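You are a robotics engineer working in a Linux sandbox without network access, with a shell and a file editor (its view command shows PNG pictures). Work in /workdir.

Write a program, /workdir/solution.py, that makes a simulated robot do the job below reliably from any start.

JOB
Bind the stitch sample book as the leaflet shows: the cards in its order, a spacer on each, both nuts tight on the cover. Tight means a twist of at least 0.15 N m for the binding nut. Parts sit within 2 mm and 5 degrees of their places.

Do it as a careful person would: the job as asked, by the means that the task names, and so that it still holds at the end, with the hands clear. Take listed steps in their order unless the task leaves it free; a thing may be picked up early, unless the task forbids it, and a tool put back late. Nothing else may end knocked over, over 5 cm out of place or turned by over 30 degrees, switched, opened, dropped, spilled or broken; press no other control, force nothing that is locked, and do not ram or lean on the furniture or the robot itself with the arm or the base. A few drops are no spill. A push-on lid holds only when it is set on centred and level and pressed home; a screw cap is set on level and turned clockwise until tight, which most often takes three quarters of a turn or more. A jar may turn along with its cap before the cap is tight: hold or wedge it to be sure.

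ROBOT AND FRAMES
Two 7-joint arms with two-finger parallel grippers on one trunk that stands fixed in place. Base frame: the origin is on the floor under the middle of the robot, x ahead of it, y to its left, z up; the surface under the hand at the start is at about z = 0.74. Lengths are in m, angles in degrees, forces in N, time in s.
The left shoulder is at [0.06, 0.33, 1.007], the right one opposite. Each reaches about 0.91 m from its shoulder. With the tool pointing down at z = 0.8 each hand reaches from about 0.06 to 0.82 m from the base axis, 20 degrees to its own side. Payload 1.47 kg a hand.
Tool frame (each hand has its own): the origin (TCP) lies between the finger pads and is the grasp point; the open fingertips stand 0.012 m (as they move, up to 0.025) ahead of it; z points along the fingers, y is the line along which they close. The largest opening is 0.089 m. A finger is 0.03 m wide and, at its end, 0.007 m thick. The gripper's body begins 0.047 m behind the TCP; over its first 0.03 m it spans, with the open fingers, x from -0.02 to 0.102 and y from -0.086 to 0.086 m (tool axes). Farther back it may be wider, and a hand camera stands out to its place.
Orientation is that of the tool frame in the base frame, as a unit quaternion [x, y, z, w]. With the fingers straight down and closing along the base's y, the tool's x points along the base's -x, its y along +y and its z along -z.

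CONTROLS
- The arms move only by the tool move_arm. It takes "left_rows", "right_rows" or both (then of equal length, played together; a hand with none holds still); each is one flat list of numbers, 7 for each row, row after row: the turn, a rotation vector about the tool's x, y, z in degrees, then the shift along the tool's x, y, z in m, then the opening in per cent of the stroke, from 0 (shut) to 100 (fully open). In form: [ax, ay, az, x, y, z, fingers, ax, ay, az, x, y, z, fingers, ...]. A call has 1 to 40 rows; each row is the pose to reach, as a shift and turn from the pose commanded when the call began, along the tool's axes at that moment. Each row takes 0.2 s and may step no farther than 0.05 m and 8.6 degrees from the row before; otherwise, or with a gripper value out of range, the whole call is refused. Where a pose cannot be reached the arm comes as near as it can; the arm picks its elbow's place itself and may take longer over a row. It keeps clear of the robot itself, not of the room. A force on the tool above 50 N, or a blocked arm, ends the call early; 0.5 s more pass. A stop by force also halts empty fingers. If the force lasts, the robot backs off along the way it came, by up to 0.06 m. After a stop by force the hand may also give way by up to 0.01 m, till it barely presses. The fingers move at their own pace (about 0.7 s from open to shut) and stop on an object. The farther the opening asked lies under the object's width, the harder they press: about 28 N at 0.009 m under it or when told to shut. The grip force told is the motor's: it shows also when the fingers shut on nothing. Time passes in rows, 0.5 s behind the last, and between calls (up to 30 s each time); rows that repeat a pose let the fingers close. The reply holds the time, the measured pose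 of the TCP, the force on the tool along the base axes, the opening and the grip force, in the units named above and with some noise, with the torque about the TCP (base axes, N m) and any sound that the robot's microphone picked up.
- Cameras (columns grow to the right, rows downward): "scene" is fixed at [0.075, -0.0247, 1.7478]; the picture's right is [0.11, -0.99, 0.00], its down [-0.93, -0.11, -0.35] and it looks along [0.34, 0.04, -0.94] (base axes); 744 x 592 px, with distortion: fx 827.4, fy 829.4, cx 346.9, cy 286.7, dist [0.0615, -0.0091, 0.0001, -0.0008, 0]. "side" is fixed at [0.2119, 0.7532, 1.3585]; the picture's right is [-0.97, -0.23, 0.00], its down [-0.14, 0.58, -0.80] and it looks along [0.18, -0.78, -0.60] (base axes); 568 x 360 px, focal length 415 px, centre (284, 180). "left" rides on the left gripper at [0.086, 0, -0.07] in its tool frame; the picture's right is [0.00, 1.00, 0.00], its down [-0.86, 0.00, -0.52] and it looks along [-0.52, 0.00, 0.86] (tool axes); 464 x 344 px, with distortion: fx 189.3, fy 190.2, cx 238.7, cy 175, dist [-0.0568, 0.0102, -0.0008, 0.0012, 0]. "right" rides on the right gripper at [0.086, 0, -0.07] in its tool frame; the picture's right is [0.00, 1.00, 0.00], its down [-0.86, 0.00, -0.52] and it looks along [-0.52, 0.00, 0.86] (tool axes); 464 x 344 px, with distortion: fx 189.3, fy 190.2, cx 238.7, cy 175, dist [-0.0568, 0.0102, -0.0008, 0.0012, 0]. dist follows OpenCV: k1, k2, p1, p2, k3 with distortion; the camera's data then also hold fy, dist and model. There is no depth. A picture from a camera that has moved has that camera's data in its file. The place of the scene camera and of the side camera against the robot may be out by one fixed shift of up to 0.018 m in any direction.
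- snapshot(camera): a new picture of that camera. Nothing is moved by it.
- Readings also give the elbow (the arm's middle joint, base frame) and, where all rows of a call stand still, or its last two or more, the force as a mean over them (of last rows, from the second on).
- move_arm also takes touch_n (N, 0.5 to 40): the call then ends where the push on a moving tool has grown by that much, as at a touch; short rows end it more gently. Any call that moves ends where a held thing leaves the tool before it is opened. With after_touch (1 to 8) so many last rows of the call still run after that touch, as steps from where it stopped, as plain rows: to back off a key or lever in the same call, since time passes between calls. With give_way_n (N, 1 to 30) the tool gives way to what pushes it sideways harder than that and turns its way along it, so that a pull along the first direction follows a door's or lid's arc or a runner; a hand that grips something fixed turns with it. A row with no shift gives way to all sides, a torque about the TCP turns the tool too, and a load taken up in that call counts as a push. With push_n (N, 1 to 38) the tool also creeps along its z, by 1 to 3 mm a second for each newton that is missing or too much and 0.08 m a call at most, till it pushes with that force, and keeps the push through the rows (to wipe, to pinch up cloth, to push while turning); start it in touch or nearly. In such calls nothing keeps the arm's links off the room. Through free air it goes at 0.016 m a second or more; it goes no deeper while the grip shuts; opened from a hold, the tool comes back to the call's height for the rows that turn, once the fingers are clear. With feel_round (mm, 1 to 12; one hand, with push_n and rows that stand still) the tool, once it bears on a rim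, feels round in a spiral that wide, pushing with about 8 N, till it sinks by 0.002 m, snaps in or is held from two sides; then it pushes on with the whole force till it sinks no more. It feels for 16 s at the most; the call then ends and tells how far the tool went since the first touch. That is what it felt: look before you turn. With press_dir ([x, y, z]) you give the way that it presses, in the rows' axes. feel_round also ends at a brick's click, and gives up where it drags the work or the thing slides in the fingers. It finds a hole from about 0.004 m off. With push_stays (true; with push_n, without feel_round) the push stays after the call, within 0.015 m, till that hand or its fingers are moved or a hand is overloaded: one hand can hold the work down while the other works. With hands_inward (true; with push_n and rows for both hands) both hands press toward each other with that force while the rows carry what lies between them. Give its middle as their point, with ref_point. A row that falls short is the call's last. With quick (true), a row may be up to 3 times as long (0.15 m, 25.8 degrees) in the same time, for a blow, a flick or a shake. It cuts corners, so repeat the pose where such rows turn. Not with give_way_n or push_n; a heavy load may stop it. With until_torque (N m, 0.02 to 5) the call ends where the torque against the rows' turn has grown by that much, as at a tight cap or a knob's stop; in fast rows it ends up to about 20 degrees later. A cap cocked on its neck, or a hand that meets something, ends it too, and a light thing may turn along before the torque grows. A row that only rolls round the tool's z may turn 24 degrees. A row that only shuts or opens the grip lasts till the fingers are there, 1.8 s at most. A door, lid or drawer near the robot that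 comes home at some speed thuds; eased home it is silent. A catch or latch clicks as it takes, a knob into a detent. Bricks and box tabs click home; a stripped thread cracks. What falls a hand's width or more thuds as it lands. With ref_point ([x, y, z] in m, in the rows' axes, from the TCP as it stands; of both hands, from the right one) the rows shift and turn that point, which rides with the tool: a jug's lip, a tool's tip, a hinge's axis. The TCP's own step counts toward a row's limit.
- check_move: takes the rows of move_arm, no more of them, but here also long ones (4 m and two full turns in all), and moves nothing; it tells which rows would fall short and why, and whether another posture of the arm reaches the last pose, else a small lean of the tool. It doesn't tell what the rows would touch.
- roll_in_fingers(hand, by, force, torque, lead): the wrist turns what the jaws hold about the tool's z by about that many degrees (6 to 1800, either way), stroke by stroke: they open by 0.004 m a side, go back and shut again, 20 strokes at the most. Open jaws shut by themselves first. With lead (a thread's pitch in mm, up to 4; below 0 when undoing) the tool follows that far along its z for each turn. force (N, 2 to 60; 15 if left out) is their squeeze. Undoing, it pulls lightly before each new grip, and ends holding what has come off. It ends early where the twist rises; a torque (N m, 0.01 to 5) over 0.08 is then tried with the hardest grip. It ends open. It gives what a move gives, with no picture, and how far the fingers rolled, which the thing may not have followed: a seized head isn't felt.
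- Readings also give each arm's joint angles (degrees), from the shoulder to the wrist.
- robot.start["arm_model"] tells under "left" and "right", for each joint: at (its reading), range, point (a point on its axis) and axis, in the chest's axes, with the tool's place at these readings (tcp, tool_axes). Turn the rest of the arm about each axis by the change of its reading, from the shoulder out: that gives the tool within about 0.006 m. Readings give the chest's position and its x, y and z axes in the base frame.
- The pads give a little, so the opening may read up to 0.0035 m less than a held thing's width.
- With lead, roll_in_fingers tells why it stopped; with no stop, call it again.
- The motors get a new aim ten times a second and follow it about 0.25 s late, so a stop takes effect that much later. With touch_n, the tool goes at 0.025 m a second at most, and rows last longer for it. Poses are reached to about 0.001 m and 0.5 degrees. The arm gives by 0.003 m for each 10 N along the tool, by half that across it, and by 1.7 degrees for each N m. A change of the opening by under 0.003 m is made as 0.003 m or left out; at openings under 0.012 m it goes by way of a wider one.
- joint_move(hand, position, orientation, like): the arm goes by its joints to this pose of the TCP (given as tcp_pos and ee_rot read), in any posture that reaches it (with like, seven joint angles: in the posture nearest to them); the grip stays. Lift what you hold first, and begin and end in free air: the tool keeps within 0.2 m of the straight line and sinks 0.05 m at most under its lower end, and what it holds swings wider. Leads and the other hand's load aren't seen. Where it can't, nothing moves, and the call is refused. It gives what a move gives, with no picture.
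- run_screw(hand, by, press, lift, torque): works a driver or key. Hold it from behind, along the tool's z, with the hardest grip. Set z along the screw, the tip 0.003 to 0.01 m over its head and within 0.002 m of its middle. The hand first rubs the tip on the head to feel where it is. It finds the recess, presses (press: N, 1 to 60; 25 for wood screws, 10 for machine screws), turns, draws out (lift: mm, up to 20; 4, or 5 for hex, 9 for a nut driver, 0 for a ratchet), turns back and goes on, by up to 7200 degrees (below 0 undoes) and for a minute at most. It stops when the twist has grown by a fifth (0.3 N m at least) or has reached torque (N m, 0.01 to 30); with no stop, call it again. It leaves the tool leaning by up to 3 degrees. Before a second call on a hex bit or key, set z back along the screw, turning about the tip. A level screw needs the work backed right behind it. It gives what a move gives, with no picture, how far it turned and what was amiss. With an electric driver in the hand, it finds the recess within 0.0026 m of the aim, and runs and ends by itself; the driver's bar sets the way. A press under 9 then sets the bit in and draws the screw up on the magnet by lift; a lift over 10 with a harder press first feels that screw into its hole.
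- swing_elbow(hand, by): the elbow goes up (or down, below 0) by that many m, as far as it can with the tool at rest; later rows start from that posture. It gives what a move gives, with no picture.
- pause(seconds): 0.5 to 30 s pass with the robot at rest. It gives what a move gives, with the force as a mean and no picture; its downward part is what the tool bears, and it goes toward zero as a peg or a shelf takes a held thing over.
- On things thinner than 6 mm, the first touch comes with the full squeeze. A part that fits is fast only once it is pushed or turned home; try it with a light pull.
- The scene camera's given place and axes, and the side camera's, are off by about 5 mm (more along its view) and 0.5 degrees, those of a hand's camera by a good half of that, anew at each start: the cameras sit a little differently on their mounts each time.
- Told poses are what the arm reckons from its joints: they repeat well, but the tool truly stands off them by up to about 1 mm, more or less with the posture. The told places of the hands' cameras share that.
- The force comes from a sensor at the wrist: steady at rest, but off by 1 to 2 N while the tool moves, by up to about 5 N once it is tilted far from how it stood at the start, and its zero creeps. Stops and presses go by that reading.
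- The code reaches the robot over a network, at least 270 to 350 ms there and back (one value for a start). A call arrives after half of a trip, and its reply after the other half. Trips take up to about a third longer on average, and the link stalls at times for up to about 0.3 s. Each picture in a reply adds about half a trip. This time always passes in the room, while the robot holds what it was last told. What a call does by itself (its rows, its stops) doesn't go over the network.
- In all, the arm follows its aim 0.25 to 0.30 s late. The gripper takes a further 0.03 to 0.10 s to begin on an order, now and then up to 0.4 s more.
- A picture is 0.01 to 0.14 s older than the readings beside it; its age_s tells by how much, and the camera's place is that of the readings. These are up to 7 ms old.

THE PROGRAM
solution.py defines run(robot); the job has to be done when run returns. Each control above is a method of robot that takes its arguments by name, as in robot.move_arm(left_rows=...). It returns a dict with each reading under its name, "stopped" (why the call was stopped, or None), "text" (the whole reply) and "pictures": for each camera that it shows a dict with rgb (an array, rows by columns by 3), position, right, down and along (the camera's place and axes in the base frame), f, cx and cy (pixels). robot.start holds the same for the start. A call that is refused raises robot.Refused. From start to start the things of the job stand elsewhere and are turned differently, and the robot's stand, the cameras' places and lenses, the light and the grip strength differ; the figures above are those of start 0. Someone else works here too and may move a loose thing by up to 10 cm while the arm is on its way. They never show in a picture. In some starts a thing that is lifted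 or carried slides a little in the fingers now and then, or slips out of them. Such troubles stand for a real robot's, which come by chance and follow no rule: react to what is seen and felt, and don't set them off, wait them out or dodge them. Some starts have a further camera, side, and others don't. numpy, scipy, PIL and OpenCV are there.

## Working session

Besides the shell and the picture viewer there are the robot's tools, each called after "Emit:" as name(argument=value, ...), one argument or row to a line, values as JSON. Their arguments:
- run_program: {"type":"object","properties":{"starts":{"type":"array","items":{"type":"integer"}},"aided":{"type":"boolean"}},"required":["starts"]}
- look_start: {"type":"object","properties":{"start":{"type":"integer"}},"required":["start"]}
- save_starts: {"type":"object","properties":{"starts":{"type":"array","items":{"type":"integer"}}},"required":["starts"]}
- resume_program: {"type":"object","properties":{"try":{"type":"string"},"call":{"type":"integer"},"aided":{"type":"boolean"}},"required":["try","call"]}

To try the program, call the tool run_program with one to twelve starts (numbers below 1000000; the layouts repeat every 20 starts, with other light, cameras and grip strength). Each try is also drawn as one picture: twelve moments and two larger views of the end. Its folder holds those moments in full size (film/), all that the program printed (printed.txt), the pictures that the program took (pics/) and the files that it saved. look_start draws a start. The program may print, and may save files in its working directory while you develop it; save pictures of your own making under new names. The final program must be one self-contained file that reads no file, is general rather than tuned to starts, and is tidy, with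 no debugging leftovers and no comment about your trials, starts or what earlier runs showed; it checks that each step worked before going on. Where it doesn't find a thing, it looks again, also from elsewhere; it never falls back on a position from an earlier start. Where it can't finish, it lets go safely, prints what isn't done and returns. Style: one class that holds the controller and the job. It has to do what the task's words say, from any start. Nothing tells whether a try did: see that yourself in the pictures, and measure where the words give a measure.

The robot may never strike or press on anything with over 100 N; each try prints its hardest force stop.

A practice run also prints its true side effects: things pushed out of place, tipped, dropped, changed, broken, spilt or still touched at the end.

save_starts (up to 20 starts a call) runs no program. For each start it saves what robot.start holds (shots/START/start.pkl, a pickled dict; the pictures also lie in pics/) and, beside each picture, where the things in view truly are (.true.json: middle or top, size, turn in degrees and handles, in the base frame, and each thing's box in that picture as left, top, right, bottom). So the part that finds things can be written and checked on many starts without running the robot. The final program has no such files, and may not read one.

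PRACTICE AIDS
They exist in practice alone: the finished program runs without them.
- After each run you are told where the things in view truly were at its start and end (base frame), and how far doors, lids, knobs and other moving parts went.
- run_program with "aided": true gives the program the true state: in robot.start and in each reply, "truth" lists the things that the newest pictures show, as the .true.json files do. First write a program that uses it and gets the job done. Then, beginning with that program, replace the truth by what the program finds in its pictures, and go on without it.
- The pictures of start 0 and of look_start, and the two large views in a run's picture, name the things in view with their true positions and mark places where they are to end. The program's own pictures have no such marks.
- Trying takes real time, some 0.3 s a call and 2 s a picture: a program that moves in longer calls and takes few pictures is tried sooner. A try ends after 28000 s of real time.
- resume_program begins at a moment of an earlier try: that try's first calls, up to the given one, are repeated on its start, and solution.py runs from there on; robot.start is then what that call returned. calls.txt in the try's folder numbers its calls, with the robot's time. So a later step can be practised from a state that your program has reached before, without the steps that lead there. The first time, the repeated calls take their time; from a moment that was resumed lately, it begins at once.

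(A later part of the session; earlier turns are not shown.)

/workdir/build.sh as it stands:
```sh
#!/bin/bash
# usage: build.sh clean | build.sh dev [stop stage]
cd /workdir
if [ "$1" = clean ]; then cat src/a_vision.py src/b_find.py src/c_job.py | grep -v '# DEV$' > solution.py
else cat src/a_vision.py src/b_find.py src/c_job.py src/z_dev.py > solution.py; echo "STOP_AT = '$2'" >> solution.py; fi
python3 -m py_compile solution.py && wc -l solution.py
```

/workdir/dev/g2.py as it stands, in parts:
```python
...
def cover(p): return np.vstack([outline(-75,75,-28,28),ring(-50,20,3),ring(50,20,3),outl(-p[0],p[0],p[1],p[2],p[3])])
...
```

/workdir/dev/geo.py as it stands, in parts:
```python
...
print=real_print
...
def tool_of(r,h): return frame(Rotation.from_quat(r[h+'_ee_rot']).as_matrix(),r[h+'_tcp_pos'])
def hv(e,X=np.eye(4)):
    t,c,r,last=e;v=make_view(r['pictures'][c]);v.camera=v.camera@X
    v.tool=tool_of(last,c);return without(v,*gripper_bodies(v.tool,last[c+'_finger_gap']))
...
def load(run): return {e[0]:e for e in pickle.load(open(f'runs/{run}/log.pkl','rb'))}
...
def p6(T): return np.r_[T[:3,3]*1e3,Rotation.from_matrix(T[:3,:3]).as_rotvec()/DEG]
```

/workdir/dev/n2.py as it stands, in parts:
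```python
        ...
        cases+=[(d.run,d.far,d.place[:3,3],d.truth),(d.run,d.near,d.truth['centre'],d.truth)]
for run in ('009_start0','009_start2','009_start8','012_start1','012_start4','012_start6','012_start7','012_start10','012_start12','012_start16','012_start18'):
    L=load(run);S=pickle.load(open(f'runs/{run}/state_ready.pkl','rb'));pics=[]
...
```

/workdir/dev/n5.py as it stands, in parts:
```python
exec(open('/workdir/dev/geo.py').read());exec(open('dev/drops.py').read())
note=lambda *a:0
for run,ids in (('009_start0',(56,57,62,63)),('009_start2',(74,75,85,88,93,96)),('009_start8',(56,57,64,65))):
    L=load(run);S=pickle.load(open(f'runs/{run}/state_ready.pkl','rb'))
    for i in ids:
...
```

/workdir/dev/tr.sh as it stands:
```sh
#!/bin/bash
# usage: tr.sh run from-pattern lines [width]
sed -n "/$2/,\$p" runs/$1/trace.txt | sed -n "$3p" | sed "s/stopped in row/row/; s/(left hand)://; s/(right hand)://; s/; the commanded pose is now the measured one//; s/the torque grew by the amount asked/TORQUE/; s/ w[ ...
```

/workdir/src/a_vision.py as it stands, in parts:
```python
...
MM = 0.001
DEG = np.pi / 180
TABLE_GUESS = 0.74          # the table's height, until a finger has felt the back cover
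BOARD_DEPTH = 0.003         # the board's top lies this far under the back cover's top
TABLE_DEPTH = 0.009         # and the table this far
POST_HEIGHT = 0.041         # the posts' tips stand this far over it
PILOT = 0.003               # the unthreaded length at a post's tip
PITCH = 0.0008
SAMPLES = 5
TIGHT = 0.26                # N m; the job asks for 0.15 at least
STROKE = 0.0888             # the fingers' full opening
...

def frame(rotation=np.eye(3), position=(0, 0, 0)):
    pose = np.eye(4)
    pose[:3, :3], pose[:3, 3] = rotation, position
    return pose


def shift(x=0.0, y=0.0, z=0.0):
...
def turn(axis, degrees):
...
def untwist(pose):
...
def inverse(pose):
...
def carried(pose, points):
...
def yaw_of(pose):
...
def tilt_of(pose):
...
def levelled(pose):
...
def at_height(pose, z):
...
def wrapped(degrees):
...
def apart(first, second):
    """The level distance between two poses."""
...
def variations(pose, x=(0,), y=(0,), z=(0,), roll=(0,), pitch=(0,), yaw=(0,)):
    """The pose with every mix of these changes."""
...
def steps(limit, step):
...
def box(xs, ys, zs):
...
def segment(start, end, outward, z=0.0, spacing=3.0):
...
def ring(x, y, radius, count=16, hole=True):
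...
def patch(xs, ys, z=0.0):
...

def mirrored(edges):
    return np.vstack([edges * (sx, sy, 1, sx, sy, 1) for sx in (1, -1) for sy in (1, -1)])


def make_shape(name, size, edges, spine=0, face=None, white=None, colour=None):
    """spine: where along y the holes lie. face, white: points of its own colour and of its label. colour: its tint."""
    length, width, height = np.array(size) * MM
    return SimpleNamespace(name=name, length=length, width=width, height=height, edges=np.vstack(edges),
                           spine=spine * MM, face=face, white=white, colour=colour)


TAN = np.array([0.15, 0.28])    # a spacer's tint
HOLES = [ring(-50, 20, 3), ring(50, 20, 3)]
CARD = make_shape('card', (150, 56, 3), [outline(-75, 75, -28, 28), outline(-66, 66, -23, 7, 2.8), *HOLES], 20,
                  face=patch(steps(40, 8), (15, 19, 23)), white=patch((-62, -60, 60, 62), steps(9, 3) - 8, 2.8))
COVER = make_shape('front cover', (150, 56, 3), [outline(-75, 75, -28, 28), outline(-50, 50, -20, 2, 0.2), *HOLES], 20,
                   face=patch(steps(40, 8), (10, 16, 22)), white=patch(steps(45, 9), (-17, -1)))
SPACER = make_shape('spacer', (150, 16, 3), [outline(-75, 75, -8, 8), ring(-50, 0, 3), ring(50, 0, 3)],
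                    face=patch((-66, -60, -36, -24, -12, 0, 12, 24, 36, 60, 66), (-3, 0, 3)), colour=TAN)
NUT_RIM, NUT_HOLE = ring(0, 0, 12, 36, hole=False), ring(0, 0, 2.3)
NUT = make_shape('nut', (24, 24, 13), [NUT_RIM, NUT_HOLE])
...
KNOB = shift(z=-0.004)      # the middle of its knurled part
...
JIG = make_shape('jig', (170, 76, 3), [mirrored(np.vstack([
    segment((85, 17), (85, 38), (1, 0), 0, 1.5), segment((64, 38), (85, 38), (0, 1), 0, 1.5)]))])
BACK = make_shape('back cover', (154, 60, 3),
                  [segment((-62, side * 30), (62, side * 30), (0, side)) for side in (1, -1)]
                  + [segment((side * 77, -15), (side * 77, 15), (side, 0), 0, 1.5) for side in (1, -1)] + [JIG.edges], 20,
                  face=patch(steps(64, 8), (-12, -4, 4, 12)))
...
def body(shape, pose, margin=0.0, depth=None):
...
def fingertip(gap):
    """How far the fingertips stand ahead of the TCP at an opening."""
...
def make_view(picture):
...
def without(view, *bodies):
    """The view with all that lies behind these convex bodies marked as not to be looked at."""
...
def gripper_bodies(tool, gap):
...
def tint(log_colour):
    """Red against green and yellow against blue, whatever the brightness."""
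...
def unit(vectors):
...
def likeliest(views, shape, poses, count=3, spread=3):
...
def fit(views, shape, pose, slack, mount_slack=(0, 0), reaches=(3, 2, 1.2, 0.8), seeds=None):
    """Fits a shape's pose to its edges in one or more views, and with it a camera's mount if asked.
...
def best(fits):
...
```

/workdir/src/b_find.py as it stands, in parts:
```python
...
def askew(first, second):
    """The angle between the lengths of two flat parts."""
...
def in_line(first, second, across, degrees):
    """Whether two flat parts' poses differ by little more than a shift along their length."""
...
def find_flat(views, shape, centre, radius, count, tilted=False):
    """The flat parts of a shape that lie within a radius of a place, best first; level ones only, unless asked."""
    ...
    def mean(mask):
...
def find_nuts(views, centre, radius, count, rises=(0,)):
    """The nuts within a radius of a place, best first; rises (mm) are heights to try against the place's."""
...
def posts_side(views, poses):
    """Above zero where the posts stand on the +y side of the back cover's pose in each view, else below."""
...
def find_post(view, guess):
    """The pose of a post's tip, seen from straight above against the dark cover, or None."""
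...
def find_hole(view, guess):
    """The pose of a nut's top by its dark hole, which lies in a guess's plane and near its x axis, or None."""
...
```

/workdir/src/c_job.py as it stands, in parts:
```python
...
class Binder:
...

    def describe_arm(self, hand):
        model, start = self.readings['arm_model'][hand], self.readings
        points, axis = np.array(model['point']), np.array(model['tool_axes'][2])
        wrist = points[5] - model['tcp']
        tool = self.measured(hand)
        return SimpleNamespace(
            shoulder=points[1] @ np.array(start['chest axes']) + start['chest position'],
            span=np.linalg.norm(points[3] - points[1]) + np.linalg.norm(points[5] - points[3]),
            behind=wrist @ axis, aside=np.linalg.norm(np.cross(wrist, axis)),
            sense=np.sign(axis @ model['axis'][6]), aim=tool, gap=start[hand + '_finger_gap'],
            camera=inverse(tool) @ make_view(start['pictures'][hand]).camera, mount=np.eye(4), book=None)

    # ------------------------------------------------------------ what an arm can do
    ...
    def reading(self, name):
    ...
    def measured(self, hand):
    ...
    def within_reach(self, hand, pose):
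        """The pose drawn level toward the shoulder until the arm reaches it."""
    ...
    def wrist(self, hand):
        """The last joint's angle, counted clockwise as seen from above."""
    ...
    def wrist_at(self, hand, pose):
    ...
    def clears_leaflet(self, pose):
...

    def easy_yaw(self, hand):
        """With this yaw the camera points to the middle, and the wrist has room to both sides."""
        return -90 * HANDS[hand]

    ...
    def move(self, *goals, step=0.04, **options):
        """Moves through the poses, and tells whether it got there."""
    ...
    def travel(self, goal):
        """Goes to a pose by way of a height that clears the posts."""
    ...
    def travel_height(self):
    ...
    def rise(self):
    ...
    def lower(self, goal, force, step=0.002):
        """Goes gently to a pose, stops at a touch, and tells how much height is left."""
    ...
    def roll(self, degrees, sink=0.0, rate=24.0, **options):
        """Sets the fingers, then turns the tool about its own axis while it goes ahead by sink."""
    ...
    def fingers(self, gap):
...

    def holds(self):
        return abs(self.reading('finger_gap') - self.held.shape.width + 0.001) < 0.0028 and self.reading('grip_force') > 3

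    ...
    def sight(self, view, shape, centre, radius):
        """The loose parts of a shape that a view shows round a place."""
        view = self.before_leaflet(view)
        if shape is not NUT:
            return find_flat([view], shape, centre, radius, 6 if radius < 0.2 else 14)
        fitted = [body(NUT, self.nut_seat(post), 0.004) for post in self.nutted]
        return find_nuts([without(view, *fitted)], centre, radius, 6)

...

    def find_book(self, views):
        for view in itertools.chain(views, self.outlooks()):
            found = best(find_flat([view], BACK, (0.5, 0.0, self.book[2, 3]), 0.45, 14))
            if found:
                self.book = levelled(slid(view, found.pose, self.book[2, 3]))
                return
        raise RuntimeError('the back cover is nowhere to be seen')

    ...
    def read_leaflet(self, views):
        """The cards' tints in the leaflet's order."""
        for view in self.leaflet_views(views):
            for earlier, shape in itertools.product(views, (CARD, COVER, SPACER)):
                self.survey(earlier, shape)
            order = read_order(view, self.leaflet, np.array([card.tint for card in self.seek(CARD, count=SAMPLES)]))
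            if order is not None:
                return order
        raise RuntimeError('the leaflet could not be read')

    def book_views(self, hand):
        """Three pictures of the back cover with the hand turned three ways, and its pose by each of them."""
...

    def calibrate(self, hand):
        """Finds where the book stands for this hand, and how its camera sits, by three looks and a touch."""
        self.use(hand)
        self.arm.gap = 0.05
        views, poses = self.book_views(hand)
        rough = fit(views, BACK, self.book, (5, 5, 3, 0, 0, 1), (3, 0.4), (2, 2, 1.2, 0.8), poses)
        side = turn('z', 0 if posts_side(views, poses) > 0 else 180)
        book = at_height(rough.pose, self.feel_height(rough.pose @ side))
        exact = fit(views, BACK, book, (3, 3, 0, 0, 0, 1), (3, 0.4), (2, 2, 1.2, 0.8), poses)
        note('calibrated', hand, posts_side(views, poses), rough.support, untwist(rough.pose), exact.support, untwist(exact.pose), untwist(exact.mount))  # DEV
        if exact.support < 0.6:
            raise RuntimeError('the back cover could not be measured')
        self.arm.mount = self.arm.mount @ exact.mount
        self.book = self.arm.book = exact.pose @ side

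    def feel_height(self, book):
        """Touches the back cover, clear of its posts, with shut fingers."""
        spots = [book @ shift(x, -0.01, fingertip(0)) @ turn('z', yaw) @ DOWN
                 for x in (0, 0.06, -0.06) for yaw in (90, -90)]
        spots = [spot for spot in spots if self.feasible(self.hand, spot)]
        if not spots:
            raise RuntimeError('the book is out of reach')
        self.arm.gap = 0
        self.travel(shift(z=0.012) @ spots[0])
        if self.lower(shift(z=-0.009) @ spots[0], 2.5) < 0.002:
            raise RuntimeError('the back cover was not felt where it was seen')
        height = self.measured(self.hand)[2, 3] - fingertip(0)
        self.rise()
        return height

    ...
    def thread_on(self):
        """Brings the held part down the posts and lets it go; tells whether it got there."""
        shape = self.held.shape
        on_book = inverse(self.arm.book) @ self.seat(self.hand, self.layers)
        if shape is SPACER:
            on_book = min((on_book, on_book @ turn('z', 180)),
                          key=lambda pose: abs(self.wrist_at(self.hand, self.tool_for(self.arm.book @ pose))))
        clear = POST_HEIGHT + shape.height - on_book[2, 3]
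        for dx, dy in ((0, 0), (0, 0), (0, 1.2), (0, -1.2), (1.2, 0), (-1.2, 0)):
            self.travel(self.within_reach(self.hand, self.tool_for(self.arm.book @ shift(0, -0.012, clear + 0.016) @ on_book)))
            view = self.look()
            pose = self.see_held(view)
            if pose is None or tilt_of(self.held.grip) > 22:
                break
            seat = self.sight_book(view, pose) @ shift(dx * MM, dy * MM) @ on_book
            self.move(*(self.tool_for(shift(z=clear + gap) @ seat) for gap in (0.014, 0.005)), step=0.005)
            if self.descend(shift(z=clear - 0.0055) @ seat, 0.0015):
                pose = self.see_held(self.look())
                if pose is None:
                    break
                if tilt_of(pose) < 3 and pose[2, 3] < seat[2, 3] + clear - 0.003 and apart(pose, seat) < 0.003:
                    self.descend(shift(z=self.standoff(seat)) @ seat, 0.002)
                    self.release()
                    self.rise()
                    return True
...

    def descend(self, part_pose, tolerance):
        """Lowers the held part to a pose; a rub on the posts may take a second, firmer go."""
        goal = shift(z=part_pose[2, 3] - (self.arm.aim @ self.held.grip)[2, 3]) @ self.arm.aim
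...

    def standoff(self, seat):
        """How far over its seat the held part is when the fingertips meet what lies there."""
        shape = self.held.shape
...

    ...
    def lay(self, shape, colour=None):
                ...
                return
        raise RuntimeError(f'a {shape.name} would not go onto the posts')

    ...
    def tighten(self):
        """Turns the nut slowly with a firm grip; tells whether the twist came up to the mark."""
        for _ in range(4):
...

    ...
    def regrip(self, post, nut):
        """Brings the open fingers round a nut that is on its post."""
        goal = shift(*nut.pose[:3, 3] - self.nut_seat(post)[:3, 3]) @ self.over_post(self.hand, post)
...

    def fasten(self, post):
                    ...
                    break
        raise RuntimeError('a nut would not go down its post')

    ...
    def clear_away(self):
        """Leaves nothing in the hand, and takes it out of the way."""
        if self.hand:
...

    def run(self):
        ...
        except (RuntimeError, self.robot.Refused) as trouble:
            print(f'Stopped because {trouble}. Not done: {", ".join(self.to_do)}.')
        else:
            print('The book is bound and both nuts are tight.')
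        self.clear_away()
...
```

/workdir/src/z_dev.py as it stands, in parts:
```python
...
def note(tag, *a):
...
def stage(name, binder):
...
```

```bash
cd /workdir; cat > dev/c9.py <<'E'
exec(open('/workdir/dev/geo.py').read())
for run in ('009_start0','009_start8','009_start2','012_start1'):
    L=load(run);S=pickle.load(open(f'runs/{run}/state_ready.pkl','rb'))
    for h in('left','right'):
        E=[(tool_of(e[3],h),make_view(e[2]['pictures'][h]).camera) for i,e in L.items() if e[1]==h]
        A=np.vstack([np.hstack([c[:3,:3],np.eye(3)[:,:2]]) for t,c in E]);b=np.concatenate([t[:3,3]-c[:3,3] for t,c in E])
        x=np.linalg.lstsq(A,b,rcond=None)[0];r=(A@x-b).reshape(-1,3)
        ang=np.array([p6(inverse(t)@c@inverse(S['arms'][h].camera))[3:] for t,c in E])
        print(run,h,len(E),'c',x[:3]*1e3,'d',x[3:]*1e3,'res',r.std(0)*1e3,np.abs(r).max()*1e3,'ang',ang.mean(0),ang.std(0))
p=L[10][2]['pictures'];p=p[list(p)[0]];print(repr(list(p['position'])),list(p['down']))
E
python3 dev/c9.py
```

```text
009_start0 left 34 c [  0.07  38.12 103.91] d [ 0.02 -0.69] res [0.21 0.23 0.17] 0.856461991512833 ang [ 0.02  0.07 -0.07] [0.05 0.05 0.04]
009_start0 right 33 c [  0.09  37.44 104.76] d [0.17 0.7 ] res [0.18 0.17 0.19] 0.5341591412534252 ang [-0.01  0.08 -0.02] [0.08 0.05 0.05]
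009_start8 left 44 c [ -0.03  38.19 103.72] d [ 0.72 -0.2 ] res [0.16 0.18 0.23] 0.6255481606334407 ang [-0.02  0.03  0.01] [0.05 0.06 0.05]
009_start8 right 25 c [  0.02  37.5  104.8 ] d [-0.7   0.58] res [0.18 0.19 0.21] 0.7621356163813181 ang [-0.05  0.01  0.02] [0.07 0.06 0.07]
009_start2 left 47 c [  0.09  38.06 103.8 ] d [0.65 0.26] res [0.16 0.15 0.16] 0.4188604429825188 ang [-0.08  0.01 -0.03] [0.05 0.04 0.05]
009_start2 right 39 c [  0.08  37.39 104.85] d [-0.71  0.12] res [0.19 0.27 0.18] 1.2955155001450058 ang [-0.04 -0.06  0.  ] [0.05 0.05 0.05]
012_start1 left 25 c [  0.06  38.03 103.82] d [0.87 0.27] res [0.22 0.21 0.17] 0.8110038833972905 ang [-0.14 -0.08  0.04] [0.07 0.06 0.05]
012_start1 right 63 c [ -0.02  37.46 104.82] d [-0.68  0.24] res [0.18 0.18 0.2 ] 0.5936800013619237 ang [ 0.01 -0.13  0.05] [0.07 0.08 0.05]
[np.float64(0.5253), np.float64(-0.1247), np.float64(0.8742)] [np.float64(0.0087), np.float64(0.8604), np.float64(0.5095)]
```

```bash
cd /workdir; for r in 009_start0 009_start8 009_start2; do grep -h "^jig" runs/$r/trace.txt | awk '{printf "%s(%s,%s,%s) ", $2,$3,$4,$9}' | tr -d '[]'; echo; done; diff <(sed -n '/def plan_flat/,/def plan_nut/p' src_v1/c_job.py) <(sed -n '/def plan_flat/,/def plan_nut/p' src/c_job.py); dev/tr.sh 009_start8 'STAGE stacked' 1,200 170 | grep -v PIC | sed -n '12,48p'
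```

```text
0.91(0.4,-0.0,0.00) 0.89(-0.1,-0.0,0.01) 0.57(0.3,-0.2,-0.01) 0.85(0.2,-0.0,0.00) 0.91(-0.3,0.2,-0.01) 1(-0.4,0.1,-0.00) 0.58(0.3,0.1,-0.00) 0.63(0.1,-0.1,-0.00) 0.33(-0.4,0.1,-0.01) 0.56(0.2,-0.1,-0.00) 0.8(-0.2,0.1,-0.00) 
0.75(0.3,0.0,-0.00) 0.71(0.0,-0.0,0.00) 0.8(0.1,0.0,0.00) 0.91(0.1,-0.0,0.00) 0.6(0.2,-0.0,0.00) 0.73(0.3,0.1,0.00) 0.65(-0.0,0.1,0.01) 0.63(0.2,-0.1,0.00) 0.72(0.1,0.1,0.00) 0.75(0.0,-0.1,-0.00) 0.53(0.1,0.0,-0.00) 
0.6(0.5,-0.1,0.00) 0.71(0.6,-0.0,-0.00) 0.63(-0.1,-0.0,-0.00) 0.77(-0.2,-0.0,0.00) 0.56(-0.2,0.1,-0.00) 0.71(-0.0,0.0,0.01) 0.57(0.1,-0.0,0.00) 0.56(-0.1,-0.1,-0.00) 0.58(-0.2,-0.0,-0.00) 0.65(-0.3,-0.0,-0.00) 0.49(-0.1,0.0,0.01) 
7c7
<             depth = shape.height + 0.0013 - corner / 2 if raised else shape.height - 0.0005 - corner
---
>             depth = shape.height + 0.003 - corner / 2 if raised else shape.height - 0.0005 - corner
 #214 t446 l n7 (0.3233 -0.0253 0.8368) y-90 j34 e[-0.0 -0.3 0.2 | -0.13 0.00 0.13] F(0.5 0 -0.9) Tz0.00 g22.2/10 
 #215 t449 l n9 (0.592 -0.0025 0.8454) y-90 j53 e[-0.6 0.1 -0.4 | 0.16 0.16 -0.32] F(0 0.2 -1) Tz0.00 g22.2/11 
held nut 0.53 [0.3 -0.2 0.0 | 0.00 0.36 0.00] [591.8 -2.8 827.0 | -1.23 -2.84 -89.68]
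post [0.2 0.1 0.0 | 0.00 0.00 0.00]
 #217 t451 l n5 (0.5925 -0.0889 0.8454) y-90 j47 e[-0.0 -0.2 -0.3 | 0.24 -0.08 -0.16] F(0.5 0.2 -1) Tz0.01 g22.2/11 
 #218 t453 l n6 (0.592 -0.0889 0.8273) y-90 j47 e[-0.0 0.3 0.1 | 0.16 -0.16 -0.16] F(0.4 0.4 -1) Tz0.00 g22.2/10 
 #219 t456 l n8 (0.5922 -0.0893 0.8195) y-90 j47 e[0.4 0.1 -1.1 | 0.08 -0.08 -0.16] F(-0.4 -1.4 0.9) Tz0.00 g22.2/10 t3 
held nut 0.73 [-0.1 -0.0 0.1 | -0.00 0.92 0.00] [592.0 -89.4 801.2 | -0.39 -1.85 -89.84]
 #221 t458 l n2 (0.5925 -0.0883 0.8184) y-90 j47 e[-0.6 -0.2 -0.0 | 0.00 0.00 -0.16] F(0.3 0 -0.7) Tz0.00 g35.9/0 
 #222 t459 l n3 (0.5916 -0.0891 0.8185) y-90 j47 e[-0.7 0.6 0.4 | 0.00 0.00 -0.16] F(0.1 0 -0.6) Tz0.01 g35.5/0 
 #223 t462 l n10 (0.5921 -0.0894 0.8193) y125 j-152 e[0.2 0.1 -0.5 | 0.31 0.10 0.00] F(0.1 0.3 -0.8) Tz0.00 g35.5/0 
 #224 t468 l n15 (0.5926 -0.0901 0.8177) y149 j160 e[-0.7 -0.2 -0.3 | -0.27 0.02 0.08] F(0.4 0.1 0.2) Tz0.00 g21.8/11 q0.1 
stroke 312.2 None
 #225 t472 l n15 (0.5925 -0.0892 0.8175) y117 j-145 e[0.2 0.5 -0.1 | 0.13 -0.13 0.00] F(0 -0.1 -0.9) Tz0.00 g35.9/0 
 #226 t476 l n15 (0.5921 -0.0894 0.8167) y141 j167 e[0.1 0.0 -0.1 | 0.02 -0.06 0.13] F(-0.1 0.3 -0.6) Tz-0.02 g21.8/10 q0.1 
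stroke 312 None
 #227 t480 l n15 (0.5921 -0.089 0.8167) y117 j-144 e[0.5 0.2 -0.1 | 0.10 -0.10 -0.28] F(0.1 0.1 -0.9) Tz0.01 g35.9/0 
 #228 t485 l n15 (0.5918 -0.0894 0.816) y141 j168 e[0.3 -0.2 -0.1 | -0.16 -0.12 0.42] F(-0.5 0.2 -0.5) Tz0.02 g24.2/14 q0.1 
stroke 312.3 None
 #229 t489 l n15 (0.5923 -0.0892 0.816) y117 j-144 e[0.1 0.2 -0.1 | 0.11 0.17 0.19] F(0 0.3 -0.2) Tz0.00 g36.3/0 
 #230 t493 l n15 (0.5922 -0.0899 0.8152) y141 j168 e[-0.3 -0.4 -0.0 | -0.01 -0.09 0.06] F(-0.4 0.7 -0.5) Tz-0.03 g22.2/11 q0.1 
stroke 312 None
 #231 t498 l n16 (0.5921 -0.0896 0.8151) y117 j-144 e[-0.2 -0.2 0.1 | -0.07 0.10 -0.07] F(0.2 0.7 -0.9) Tz-0.01 g35.9/0 
 #232 t503 l n15 (0.5919 -0.0895 0.8146) y141 j168 e[0.2 -0.2 -0.2 | -0.25 -0.13 0.02] F(0.1 0.6 -0.6) Tz-0.02 g24.2/13 q0.1 
stroke 311.8 None
 #233 t507 l n15 (0.5924 -0.0896 0.815) y117 j-144 e[-0.3 0.1 -0.6 | 0.23 -0.10 0.16] F(-0.3 0.4 0) Tz0.00 g36.3/0 
 #234 t512 l n15 (0.5922 -0.0898 0.8142) y141 j168 e[-0.2 -0.3 -0.4 | -0.26 -0.03 0.30] F(0.3 0 -0.4) Tz-0.03 g22.2/9 q0.1 
stroke 311.9 None
 #235 t516 l n16 (0.5918 -0.0901 0.8139) y117 j-144 e[-0.4 -0.7 -0.1 | 0.03 -0.12 -0.14] F(0 -0.5 -0.3) Tz-0.01 g35.9/0 
 #236 t519 l n15 (0.5923 -0.09 0.8141) y-61 j21 e[0.4 0.1 -0.7 | 0.17 -0.02 0.13] F(-0.2 0.4 -0.2) Tz0.06 g21.8/10 q0.1 row 9 TORQUE 
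stroke 165.1 row 9 TORQUE
 #237 t521 l n2 (0.5923 -0.0901 0.8142) y-60 j20 e[0.5 0.1 -0.8 | 0.17 -0.02 0.10] F(0.3 0.1 -0.6) Tz0.00 g35.9/0 
 #238 t526 l n38 (0.5922 -0.0901 0.8142) y-89 j47 e[0.4 -0.0 -0.7 | 0.11 -0.08 -0.04] F(0.2 0.6 -0.3) Tz-0.05 g22.2/21 q0.26 row 12 TORQUE 
stroke 27.3 row 12 TORQUE
 #239 t528 l n2 (0.5922 -0.0901 0.8142) y-89 j47 e[0.4 -0.0 -0.7 | 0.11 -0.08 -0.04] F(0.2 0.1 -0.3) Tz0.00 g39.8/0 
 #240 t529 l n4 (0.592 -0.0896 0.8375) y-89 j47 e[-0.2 0.2 -0.5 | 0.09 -0.06 -0.03] F(0.1 0.2 -0.6) Tz0.00 g39.8/0 
 #241 t531 l n4 (0.6168 -0.0604 0.8467) y-90 j51 e[0.5 0.3 0.3 | 0.00 -0.00 -0.08] F(0.1 0.1 -0.7) Tz0.00 g39.8/0 
```

```bash
cd /workdir; cat > /tmp/p.py <<'E'
s=open('src/a_vision.py').read()
s=s.replace("""POST_HEIGHT = 0.041         # the posts' tips stand this far over it
""","""REST_HEIGHT = 0.009         # the top of a flat part on its rests stands this far over it
POST_HEIGHT = 0.041         # and the posts' tips this far
POSTS = (0.05, -0.05)       # where they stand along the book
BOARD = ((-0.38, -0.235), (0.38, 0.085))    # the board's corners in the book's frame
""")
s=s.replace('''def mirrored(edges):''','''def slab(length, width, x=0, y=0, z=0):
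    """Points all over a level rectangle."""
    xs, ys = (np.linspace(-size / 2, size / 2, int(size / 3) + 2) for size in (length, width))
    return patch(xs + x, ys + y, z)


def mirrored(edges):''')
s=s.replace('''def make_shape(name, size, edges, spine=0, face=None, white=None, colour=None):
    """spine: where along y the holes lie. face, white: points of its own colour and of its label. colour: its tint."""
    length, width, height = np.array(size) * MM
    return SimpleNamespace(name=name, length=length, width=width, height=height, edges=np.vstack(edges),
                           spine=spine * MM, face=face, white=white, colour=colour)
''','''def make_shape(name, size, edges, spine=0, face=None, white=None, colour=None, raised=(), rests=()):
    """spine: where along y the holes lie. face, white: points of its own colour and of its label.
    colour: its tint. raised, rests: slabs that stand on it, and those that it is laid out on."""
    length, width, height = np.array(size) * MM
    return SimpleNamespace(name=name, length=length, width=width, height=height, edges=np.vstack(edges),
                           spine=spine * MM, face=face, white=white, colour=colour,
                           top=np.vstack([slab(*size[:2]), *raised]), rests=rests)
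''')
s=s.replace('''HOLES = [ring(-50, 20, 3), ring(50, 20, 3)]
''','''HOLES = [ring(-50, 20, 3), ring(50, 20, 3)]
BARS = [slab(8, 44, x, 0, -3) for x in (-40, 40)]
''')
s=s.replace("steps(9, 3) - 8, 2.8))","steps(9, 3) - 8, 2.8),\n                  raised=[slab(132, 30, 0, -8, 2.8)], rests=BARS)")
s=s.replace("white=patch(steps(45, 9), (-17, -1)))","white=patch(steps(45, 9), (-17, -1)), rests=BARS)")
s=s.replace("(-3, 0, 3)), colour=TAN)","(-3, 0, 3)), colour=TAN,\n                    rests=[slab(8, 12, x, 0, -3) for x in (-35, 35)])\nLAYERS = [CARD, SPACER] * SAMPLES + [COVER]")
s=s.replace("0, 1.5), segment((64, 38), (85, 38), (0, 1), 0, 1.5)]))])","0, 1.5), segment((64, 38), (85, 38), (0, 1), 0, 1.5)]))],\n    raised=[slab(5, 5, x / MM, 20, POST_HEIGHT / MM) for x in POSTS])")
open('src/a_vision.py','w').write(s)

s=open('src/c_job.py').read()
def cut(a,b): return s[s.index(a):s.index(b)]
head='''

# ---------------------------------------------------------------- ways to grip

DOWN = turn('x', 180)
JAW_ROOM = 0.007            # between each open finger and the part
SQUEEZE = 0.007             # the fingers are told to shut this much under its width
NUT_GRIP = shift(z=fingertip(NUT.width) - 0.007) @ DOWN     # the pose of a well held nut in the tool frame


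def flat_grasps(part, depth):
    """Ways to take a flat part: by its long edges, or by its faces if it stands steeply.

    Each gives the tool's pose at full depth, how much of that depth it can spare, and a cost.
    An awkward one is only good for laying the part down somewhere else.
    """
    shape, pose = part.shape, part.pose
    sine, cosine = np.abs(unit(pose[2, 1:3]))
    steep, width = sine > 0.77, shape.width * cosine + shape.height * sine
    edge = (shape.width * sine * (1 if steep else -1) + shape.height * cosine) / 2
    depth, least = (0.014, 0.006) if steep else (depth, 0.002)
    for along, half, lean in itertools.product((0, 12, -12, 24, -24, 40, -40, 58, -58), (0, 180), (0, 6, -6, 10, -10, 14, -14)):
        place = carried(pose, (along * MM, 0, -shape.height / 2)) + (0, 0, edge)
        tool = shift(*place) @ turn('z', yaw_of(pose) + half) @ DOWN @ turn('y', lean)
        slant = abs(tool[:3, 2] @ pose[:3, 0])
        yield SimpleNamespace(
            pose=tool @ shift(z=depth - 0.0075 * slant - fingertip(width)), width=width, spare=depth - least + 0.004 * slant,
            awkward=abs(along) > 30 or slant > 0.3 or sine > (0.2 if shape is SPACER else 0.09),
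            cost=0.008 * abs(along) + 0.02 * abs(lean) + 1.2 * slant)


def nut_grasps(part):
    """The same for a nut. One that lies tilted is taken by the ends of its level diameter."""
    axis, tilted = part.pose[:3, 2], tilt_of(part.pose) > 20
    heading = np.arctan2(axis[1], axis[0]) / DEG if tilted else 0
    for yaw, lean in itertools.product((0, 15, -15, 180, 165, 195) if tilted else range(0, 360, 15), (0, 12, -12, 24, -24)):
        tool = shift(*(part.pose @ KNOB)[:3, 3]) @ turn('z', heading + yaw) @ DOWN @ turn('y', lean)
        yield SimpleNamespace(
            pose=tool @ inverse(NUT_GRIP @ KNOB) @ DOWN, width=NUT.width, spare=0.003, awkward=part.stray or lean != 0,
            cost=0.02 * abs(lean) + 0.3 * (tilted and yaw % 180 != 0))


# ---------------------------------------------------------------- the controller and the job

HANDS = {'left': 1, 'right': -1}
ATTEMPTS = 20
GRIPPER_HULL = np.vstack([box((-0.016, 0.016), (-0.03, 0.03), (0.025,)), box((-0.02,), (-0.086, 0.086), (-0.047,)),
                          box((0.11,), (-0.03, 0.03), (-0.047, -0.11)), box((-0.05,), (-0.05, 0.05), (-0.11,))])


def cheapest(options):
    return min(options, key=lambda option: option.cost, default=None)


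class Binder:
    """Finds the parts, stacks them on the posts and tightens the nuts, with whichever hand is nearer."""

    def __init__(self, robot):
        self.robot, self.readings = robot, robot.start
        self.arms = {hand: self.describe_arm(hand) for hand in HANDS}
        self.hand = None        # the hand that is out at work
        self.held = None        # the part that it holds, with its pose in the tool frame
        self.book = shift(z=TABLE_GUESS + TABLE_DEPTH)
        self.leaflet = None
        self.fixtures = JIG.top  # points on what is fixed to the board, in the book's frame
        self.loose = []         # the parts last seen lying about
        self.misses = []        # the tool's poses at grips that failed
        self.layers = 0         # how many parts are on the posts
        self.fastened = []      # the hand that tightened each nut, and its pose then in the book's frame
        self.to_do = (['finding the back cover', 'reading the leaflet']
                      + [f'{shape.name} {layer // 2 + 1}' for layer, shape in enumerate(LAYERS[:-1])]
                      + ['the front cover', 'the first nut', 'the second nut', 'trying the first nut again'])

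'''
arm=cut("    def describe_arm","    def holds(self)")
arm=arm.replace("mount=np.eye(4), book=None)","mount=np.eye(4),\n            offset=np.eye(4), book=None)")
arm=arm.replace("""    def easy_yaw(""","""    def viewpoint(self, pose):
        \"\"\"The pose drawn back as far as the arm's reach and the leaflet demand.\"\"\"
        pose = self.within_reach(self.hand, pose)
        while not self.clears_leaflet(pose):
            pose = shift(x=-0.01) @ pose
        return pose

    def easy_yaw(""")
rest=open('/dev/stdin').read() if False else ''
open('/tmp/head.py','w').write(head+arm)
open('/tmp/ready.py','w').write(cut("    def find_book","    def calibrate"))
E
python3 /tmp/p.py
cat > /tmp/mid.py <<'E'
    def holds(self):
        gap = self.reading('finger_gap')
        return gap > 0.0006 and abs(gap - self.held.gap) < 0.0028 and self.reading('grip_force') > 3

    def touch(self, spots, force, reach):
        """Brings shut fingers down on the first of some spots that suits the arm, and up to reach past it.
        Gives how far over the spot they met something."""
        tools = [spot @ DOWN @ shift(z=-fingertip(0)) for spot in spots]
        hands = sorted(HANDS, key=lambda hand: hand != self.hand)
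        for hand, tool in itertools.product(hands, tools):
            if self.feasible(hand, tool):
                self.use(hand)
                self.arm.gap = 0
                self.travel(at_height(tool, max(self.travel_height(), tool[2, 3] + 0.012)))
                self.lower(shift(z=0.004) @ tool, force, 0.005)
                return self.lower(shift(z=-reach) @ tool, force) - reach
        raise RuntimeError('the book is out of reach')

    def park(self):
        side = HANDS[self.hand]
        self.travel(shift(0.32, side * 0.39, TABLE_GUESS + 0.27) @ turn('z', self.easy_yaw(self.hand)) @ DOWN)

    def use(self, hand):
        """Makes this the hand at work, with the other one out of its way."""
        if hand != self.hand:
            self.hand = next(other for other in HANDS if other != hand)
            self.rise()
            self.park()
            self.hand = hand
            if self.arm.book is not None:
                self.book = self.arm.book

    # ------------------------------------------------------------ looking

    def view_of(self, camera, picture):
        view = make_view(picture)
        if camera not in HANDS:
            return view
        arm = self.arms[camera]
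        view.tool, view.reading = arm.offset @ view.camera @ inverse(arm.camera), self.measured(camera)
        view.camera = view.tool @ arm.camera @ arm.mount
        return without(view, *gripper_bodies(view.tool @ arm.camera @ arm.mount @ inverse(arm.camera), self.readings[camera + '_finger_gap']))

    def look(self, camera=None):
        camera = camera or self.hand
        return self.view_of(camera, self.robot.snapshot(camera=camera)['pictures'][camera])

    def look_from(self, pose):
        self.travel(self.viewpoint(pose))
        return self.look()

    def uncluttered(self, view):
        """The view without the nuts on the posts and the leaflet, whose drawings look much like the parts."""
        hidden = [body(NUT, self.nut_seat(post), 0.004) for post in range(len(self.fastened))]
        if self.leaflet is not None:
            hidden.append(carried(self.leaflet, box(steps(0.215, 0.043), np.linspace(0.006, 0.31, 9), (0,))))
        return without(view, *hidden)

    def overlook(self, hand, x, y, height):
        """A picture with the hand's camera high over a place."""
        self.use(hand)
        self.arm.gap = STROKE
        tool = turn('z', self.easy_yaw(hand)) @ DOWN @ turn('y', 12)
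        return self.look_from(shift(x, y, self.book[2, 3] + height) @ tool @ shift(x=-0.02))

    def outlooks(self):
        """Pictures of the work place, each from somewhere else."""
        x, y = self.book[:2, 3] if self.book[0, 3] else (0.5, 0.0)
        hands = sorted(HANDS, key=lambda hand: hand != self.hand)
        yield self.look('scene')
        for hand in hands:
            yield self.overlook(hand, x - 0.06, y + HANDS[hand] * 0.17, 0.2)
        self.park()
        yield self.look('scene')
        for hand, (ahead, aside) in itertools.product(hands[::-1], ((0.03, 0.0), (-0.18, 0.05), (-0.16, 0.28), (0.03, 0.28))):
            yield self.overlook(hand, x + ahead, np.clip(y + HANDS[hand] * aside, -0.45, 0.45), 0.15)

    # ------------------------------------------------------------ keeping track of the parts

    def seat(self, layer):
        return self.book @ shift(y=CARD.spine - LAYERS[layer].spine, z=(layer + 1) * CARD.height)

    def nut_seat(self, post):
        return self.seat(len(LAYERS) - 1) @ shift(POSTS[post], COVER.spine, NUT.height)

    def floor(self, points):
        """The height of the board, or of the table beside it, under each point."""
        places = carried(inverse(self.book), points)[:, :2]
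        on_board = ((places > BOARD[0]) & (places < BOARD[1])).all(1)
        return self.book[2, 3] - np.where(on_board, BOARD_DEPTH, TABLE_DEPTH)

    def obstacles(self, but=None):
        """Points on top of all that stands about."""
        things = [(self.book, self.fixtures)] + [(self.seat(layer), LAYERS[layer].top) for layer in range(self.layers)[-2:]]
        things += [(self.nut_seat(post), NUT.top) for post in range(len(self.fastened))]
        things += [(part.pose, part.shape.top) for part in self.loose if part is not but]
        return np.vstack([carried(*thing) for thing in things])

    def settle(self, part, slack):
        """Calls a part a stray unless it lies as parts are laid out, which tells its height exactly."""
        if part.shape is NUT:
            heights = self.floor(carried(part.pose, 1.1 * NUT_RIM[:, :3])) + NUT.height
            neat = np.ptp(heights) == 0 and part.pose[2, 2] > 0
        else:
            heights = [self.book[2, 3] + REST_HEIGHT]
            neat = abs((yaw_of(part.pose) - yaw_of(self.book) + 45) % 90 - 45) < 4
        part.stray = not (neat and tilt_of(part.pose) < 3 and abs(part.pose[2, 3] - heights[0]) < slack)
        if not part.stray:
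            part.pose = at_height(levelled(part.pose), heights[0])

    def survey(self, views, shape, near=None, tilted=False, slack=0.015):
        """Notes the loose parts of a shape that some views show near a pose, or anywhere, and gives them."""
        views = [self.uncluttered(view) for view in views]
        place, radius, count = ((0.5, 0.0), 0.5, 14) if near is None else (near[:2, 3], 0.13, 6)
        if shape is NUT:
            rises = range(-9, 43, 3) if len(views) > 1 else (0,)
            fits = find_nuts(views, (*place, self.book[2, 3] + 0.006), radius, count // 2 + 1, rises)
        else:
            fits = find_flat(views, shape, (*place, self.book[2, 3] + 0.008), radius, count, tilted)
        note('survey', shape.name, len(views), [(round(f.support, 2), untwist(f.pose), round(tilt_of(f.pose))) for f in fits])  # DEV
        for found in fits:
            self.settle(found, slack)
            self.loose = [part for part in self.loose if not self.same(part, found)]
        self.loose += fits
        return fits

    def suits(self, part, shape, colour):
        return part.shape is shape and (colour is None or np.linalg.norm(part.tint - colour) < 0.2)

    def same(self, first, second):
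        """Whether two sightings are of one part."""
        if not self.suits(first, second.shape, second.tint):
            return False
        if first.shape is SPACER:
            return in_line(first.pose, second.pose, 0.026, 12)
        return first.shape is not NUT or apart(first.pose, second.pose) < 0.026

    def forget(self, part):
        self.loose = [other for other in self.loose if other is not part]

    def known(self, shape, colour=None):
        return [part for part in self.loose if self.suits(part, shape, colour)]

    def seek(self, shape, colour, count):
        """The known loose parts of a kind; looks round until there are enough of them or no place is left."""
        outlooks = enumerate(self.outlooks())
        while len(self.known(shape, colour)) < count:
            number, view = next(outlooks, (0, None))
            if view is None:
                break
            self.survey([view], shape)
            if number > 2 and shape is not NUT and len(self.known(shape, colour)) < count:
                self.survey([view], shape, tilted=True)
        if not self.known(shape, colour):
            raise RuntimeError(f'a {shape.name} is nowhere to be seen')
        return self.known(shape, colour)

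    # ------------------------------------------------------------ getting ready

E
cat > /tmp/tail.py <<'E'
    def align(self, views):
        """Finds the fixed shift between the arm's readings and its camera's told places, and moves the views by it."""
        slopes = np.vstack([np.hstack([view.tool[:3, :3], np.eye(3)[:, :2]]) for view in views])
        misses = np.concatenate([(view.reading - view.tool)[:3, 3] for view in views])
        in_tool, level = np.split(np.linalg.lstsq(slopes, misses, rcond=None)[0], [3])
        note('aligned', in_tool * 1e3, level * 1e3)  # DEV
        self.arm.camera, self.arm.offset = shift(*-in_tool) @ self.arm.camera, shift(*level)
        for view in views:
            view.camera = self.arm.offset @ view.camera

    def calibrate(self, hand):
        """Finds where the book stands for this hand, and how its camera sits, by three looks and a touch."""
        self.use(hand)
        self.arm.gap = 0.05
        views, poses = self.book_views(hand)
        side = turn('z', 0 if posts_side(views, poses) > 0 else 180)
        self.align(views)
        rough = fit(views, BACK, self.book, (5, 5, 3, 0, 0, 1), (3, 0.4), (2, 2, 1.2, 0.8), poses)
        spots = [rough.pose @ side @ shift(x, -0.01) @ turn('z', yaw) for x in (0, 0.06, -0.06) for yaw in (90, -90)]
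        height = self.touch(spots, 2.5, 0.009)
        self.rise()
        if abs(height) > 0.007:
            raise RuntimeError('the back cover was not felt where it was seen')
        exact = fit(views, BACK, shift(z=height) @ rough.pose, (3, 3, 0, 0, 0, 1), (3, 0.4), (2, 2, 1.2, 0.8), poses)
        note('calibrated', hand, rough.support, untwist(rough.pose), exact.support, untwist(exact.pose), untwist(exact.mount))  # DEV
        if exact.support < 0.6:
            raise RuntimeError('the back cover could not be measured')
        self.arms[hand].mount = exact.mount
        self.book = self.arms[hand].book = exact.pose @ side

    # ------------------------------------------------------------ choosing a part and a grip

    def headroom(self, obstacles, tool, width):
        """How much deeper the fingers could go and still open round a width and shut on it."""
        x, y, z = carried(inverse(tool), obstacles).T
        outside = np.abs(y) - width / 2 - JAW_ROOM
        setback = np.interp(outside, (0.0085, 0.009, 0.016, 0.03), (0, 0.018, 0.03, 0.06))
        near = (np.abs(x) < 0.017) & (outside > -JAW_ROOM - 0.001) & (outside < 0.05)
        span = width / 2 + JAW_ROOM + 0.007
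        tips = carried(tool, box((-0.015, 0.015), (-span, span), (fingertip(width),)))
        return min((z + setback - fingertip(width))[near].min(initial=1), (tips[:, 2] - self.floor(tips)).min())

    def seats(self):
        """The poses in which the next flat part may lie on the posts."""
        seat = self.seat(self.layers)
        return [seat, seat @ turn('z', 180)] if LAYERS[self.layers] is SPACER else [seat]

    def over_post(self, hand):
        """The tool's pose that grips the next nut on its seat."""
        return shift(*self.nut_seat(len(self.fastened))[:3, 3]) @ turn('z', self.easy_yaw(hand)) @ inverse(NUT_GRIP)

    def placeable(self, hand, part, tool):
        if part.shape is NUT:
            return self.feasible(hand, self.over_post(hand))
        return any(self.feasible(hand, seat @ inverse(part.pose) @ tool) for seat in self.seats())

    def plan(self, part):
        """The best hand and grip for a part. Strays come cheap, most of all near the book, and covered parts dear."""
        shape, obstacles = part.shape, self.obstacles(part)
        obstacles = obstacles[np.linalg.norm(obstacles[:, :2] - part.pose[:2, 3], axis=1) < 0.15]
        x, y, z = carried(inverse(part.pose), obstacles).T
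        covered = ((np.abs(x) < shape.length / 2) & (np.abs(y) < shape.width / 2) & (z > 0.002)).any()
        urgency = part.stray * (9 if apart(part.pose, self.book) < 0.09 else 2) - 3 * covered
        grasps = nut_grasps(part) if shape is NUT else flat_grasps(part, 0.006 if self.layers < len(LAYERS) - 2 else 0.0045)
        chosen = SimpleNamespace(cost=np.inf)
        for grasp in sorted(grasps, key=lambda grasp: grasp.cost):
            if grasp.cost - urgency > chosen.cost:
                break
            lack = max(0.0, 0.0004 - self.headroom(obstacles, grasp.pose, grasp.width))
            pose = grasp.pose @ shift(z=-min(lack, grasp.spare))
            failures = sum(0.3 * (apart(pose, miss) < 0.08) + 0.6 * np.allclose(pose, miss, atol=0.01) for miss in self.misses)
            for hand in HANDS:
                feasible, awkward = self.feasible(hand, pose), grasp.awkward or not self.placeable(hand, part, pose)
                cost = (grasp.cost + 100 * lack + 3 * (lack > grasp.spare) + failures + awkward + 20 * (not feasible) - urgency
                        + np.linalg.norm(pose[:3, 3] - self.arms[hand].shoulder) + 0.1 * (hand != self.hand)
                        + abs(self.wrist_at(hand, pose)) / 1500)
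                chosen = cheapest([chosen, SimpleNamespace(part=part, hand=hand, pose=pose, width=grasp.width, cost=cost,
                                                           awkward=awkward, feasible=feasible, shallow=lack > 0.002)])
        return chosen

    def inspect(self, plan):
        """Looks at a part from close above, from three sides unless it should be on its rests.
        Gives the parts of its shape that were seen well enough to grip them."""
        part, shape = plan.part, plan.part.shape
        self.forget(part)
        if shape is not NUT and not part.stray:
            self.arm.gap = shape.width + 0.02
            fits = self.survey([self.look_from(at_height(plan.pose, self.travel_height()))], shape, part.pose, slack=0.0023)
            return [found for found in fits if not found.stray and apart(found.pose, part.pose) < 0.03]
        self.arm.gap = STROKE
        height, places = (0.1, ((-60, 0), (0, -40), (0, 40))) if shape is NUT else (0.125, ((20, 0), (-30, -60), (-30, 60)))
        hover = shift(*part.pose[:2, 3], self.book[2, 3] + height) @ turn('z', yaw_of(plan.pose)) @ DOWN
        views = [self.look_from(hover @ shift(x * MM, y * MM)) for x, y in places]
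        for other in (CARD, COVER, SPACER, NUT):
            if other is not shape and self.known(other):
                self.survey(views[:1], other, part.pose)
        fits = self.survey(views, shape, part.pose, True, 0.004 if shape is NUT else 0.002)
        return [found for found in fits if apart(found.pose, part.pose) < (0.05 if shape is NUT else 0.12)]

    def locate(self, shape, colour, count):
        """Chooses a part of a kind and looks at it. Gives the plan to take it, or None if that needs another look."""
        plan = cheapest(map(self.plan, self.seek(shape, colour, count)))
        self.use(plan.hand)
        fresh, plans = self.inspect(plan), []
        for part in fresh:
            if not part.stray:
                self.fixtures = np.vstack([self.fixtures, *(carried(inverse(self.book) @ part.pose, rest) for rest in shape.rests)])
        for plan in map(self.plan, self.known(shape, colour)):
            plan.ready = plan.hand == self.hand and any(plan.part is part for part in fresh)
            plan.cost -= 0.25 * plan.ready
            plans.append(plan)
        plan = cheapest(plans)
        note('plan', plan and (plan.hand, plan.ready, plan.part.stray, plan.cost, plan.awkward, plan.shallow, plan.feasible, untwist(inverse(plan.part.pose) @ plan.pose @ DOWN)))  # DEV
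        if plan and not plan.feasible and plan.ready:
            raise RuntimeError(f'a {shape.name} lies out of reach')
        return plan if plan and plan.ready else None

    # ------------------------------------------------------------ picking up and putting down

    def reach_round(self, plan):
        """Brings the open fingers down round a part; where it lies low, they feel for what it lies on."""
        self.arm.gap = plan.width + 2 * JAW_ROOM
        top = body(plan.part.shape, plan.part.pose)[:, 2].max()
        self.travel(at_height(plan.pose, max(self.travel_height(), top + 0.04)))
        if not plan.shallow:
            return self.lower(plan.pose, 4, 0.005) < 0.002
        advance = fingertip(plan.width) - fingertip(self.arm.gap)
        self.lower(shift(z=0.003) @ plan.pose, 4, 0.005)
        left = self.lower(shift(z=-advance - 0.0012) @ plan.pose, 3)
        return left < 0.003 and self.move(shift(z=left - 0.0009) @ plan.pose)

    def take(self, plan):
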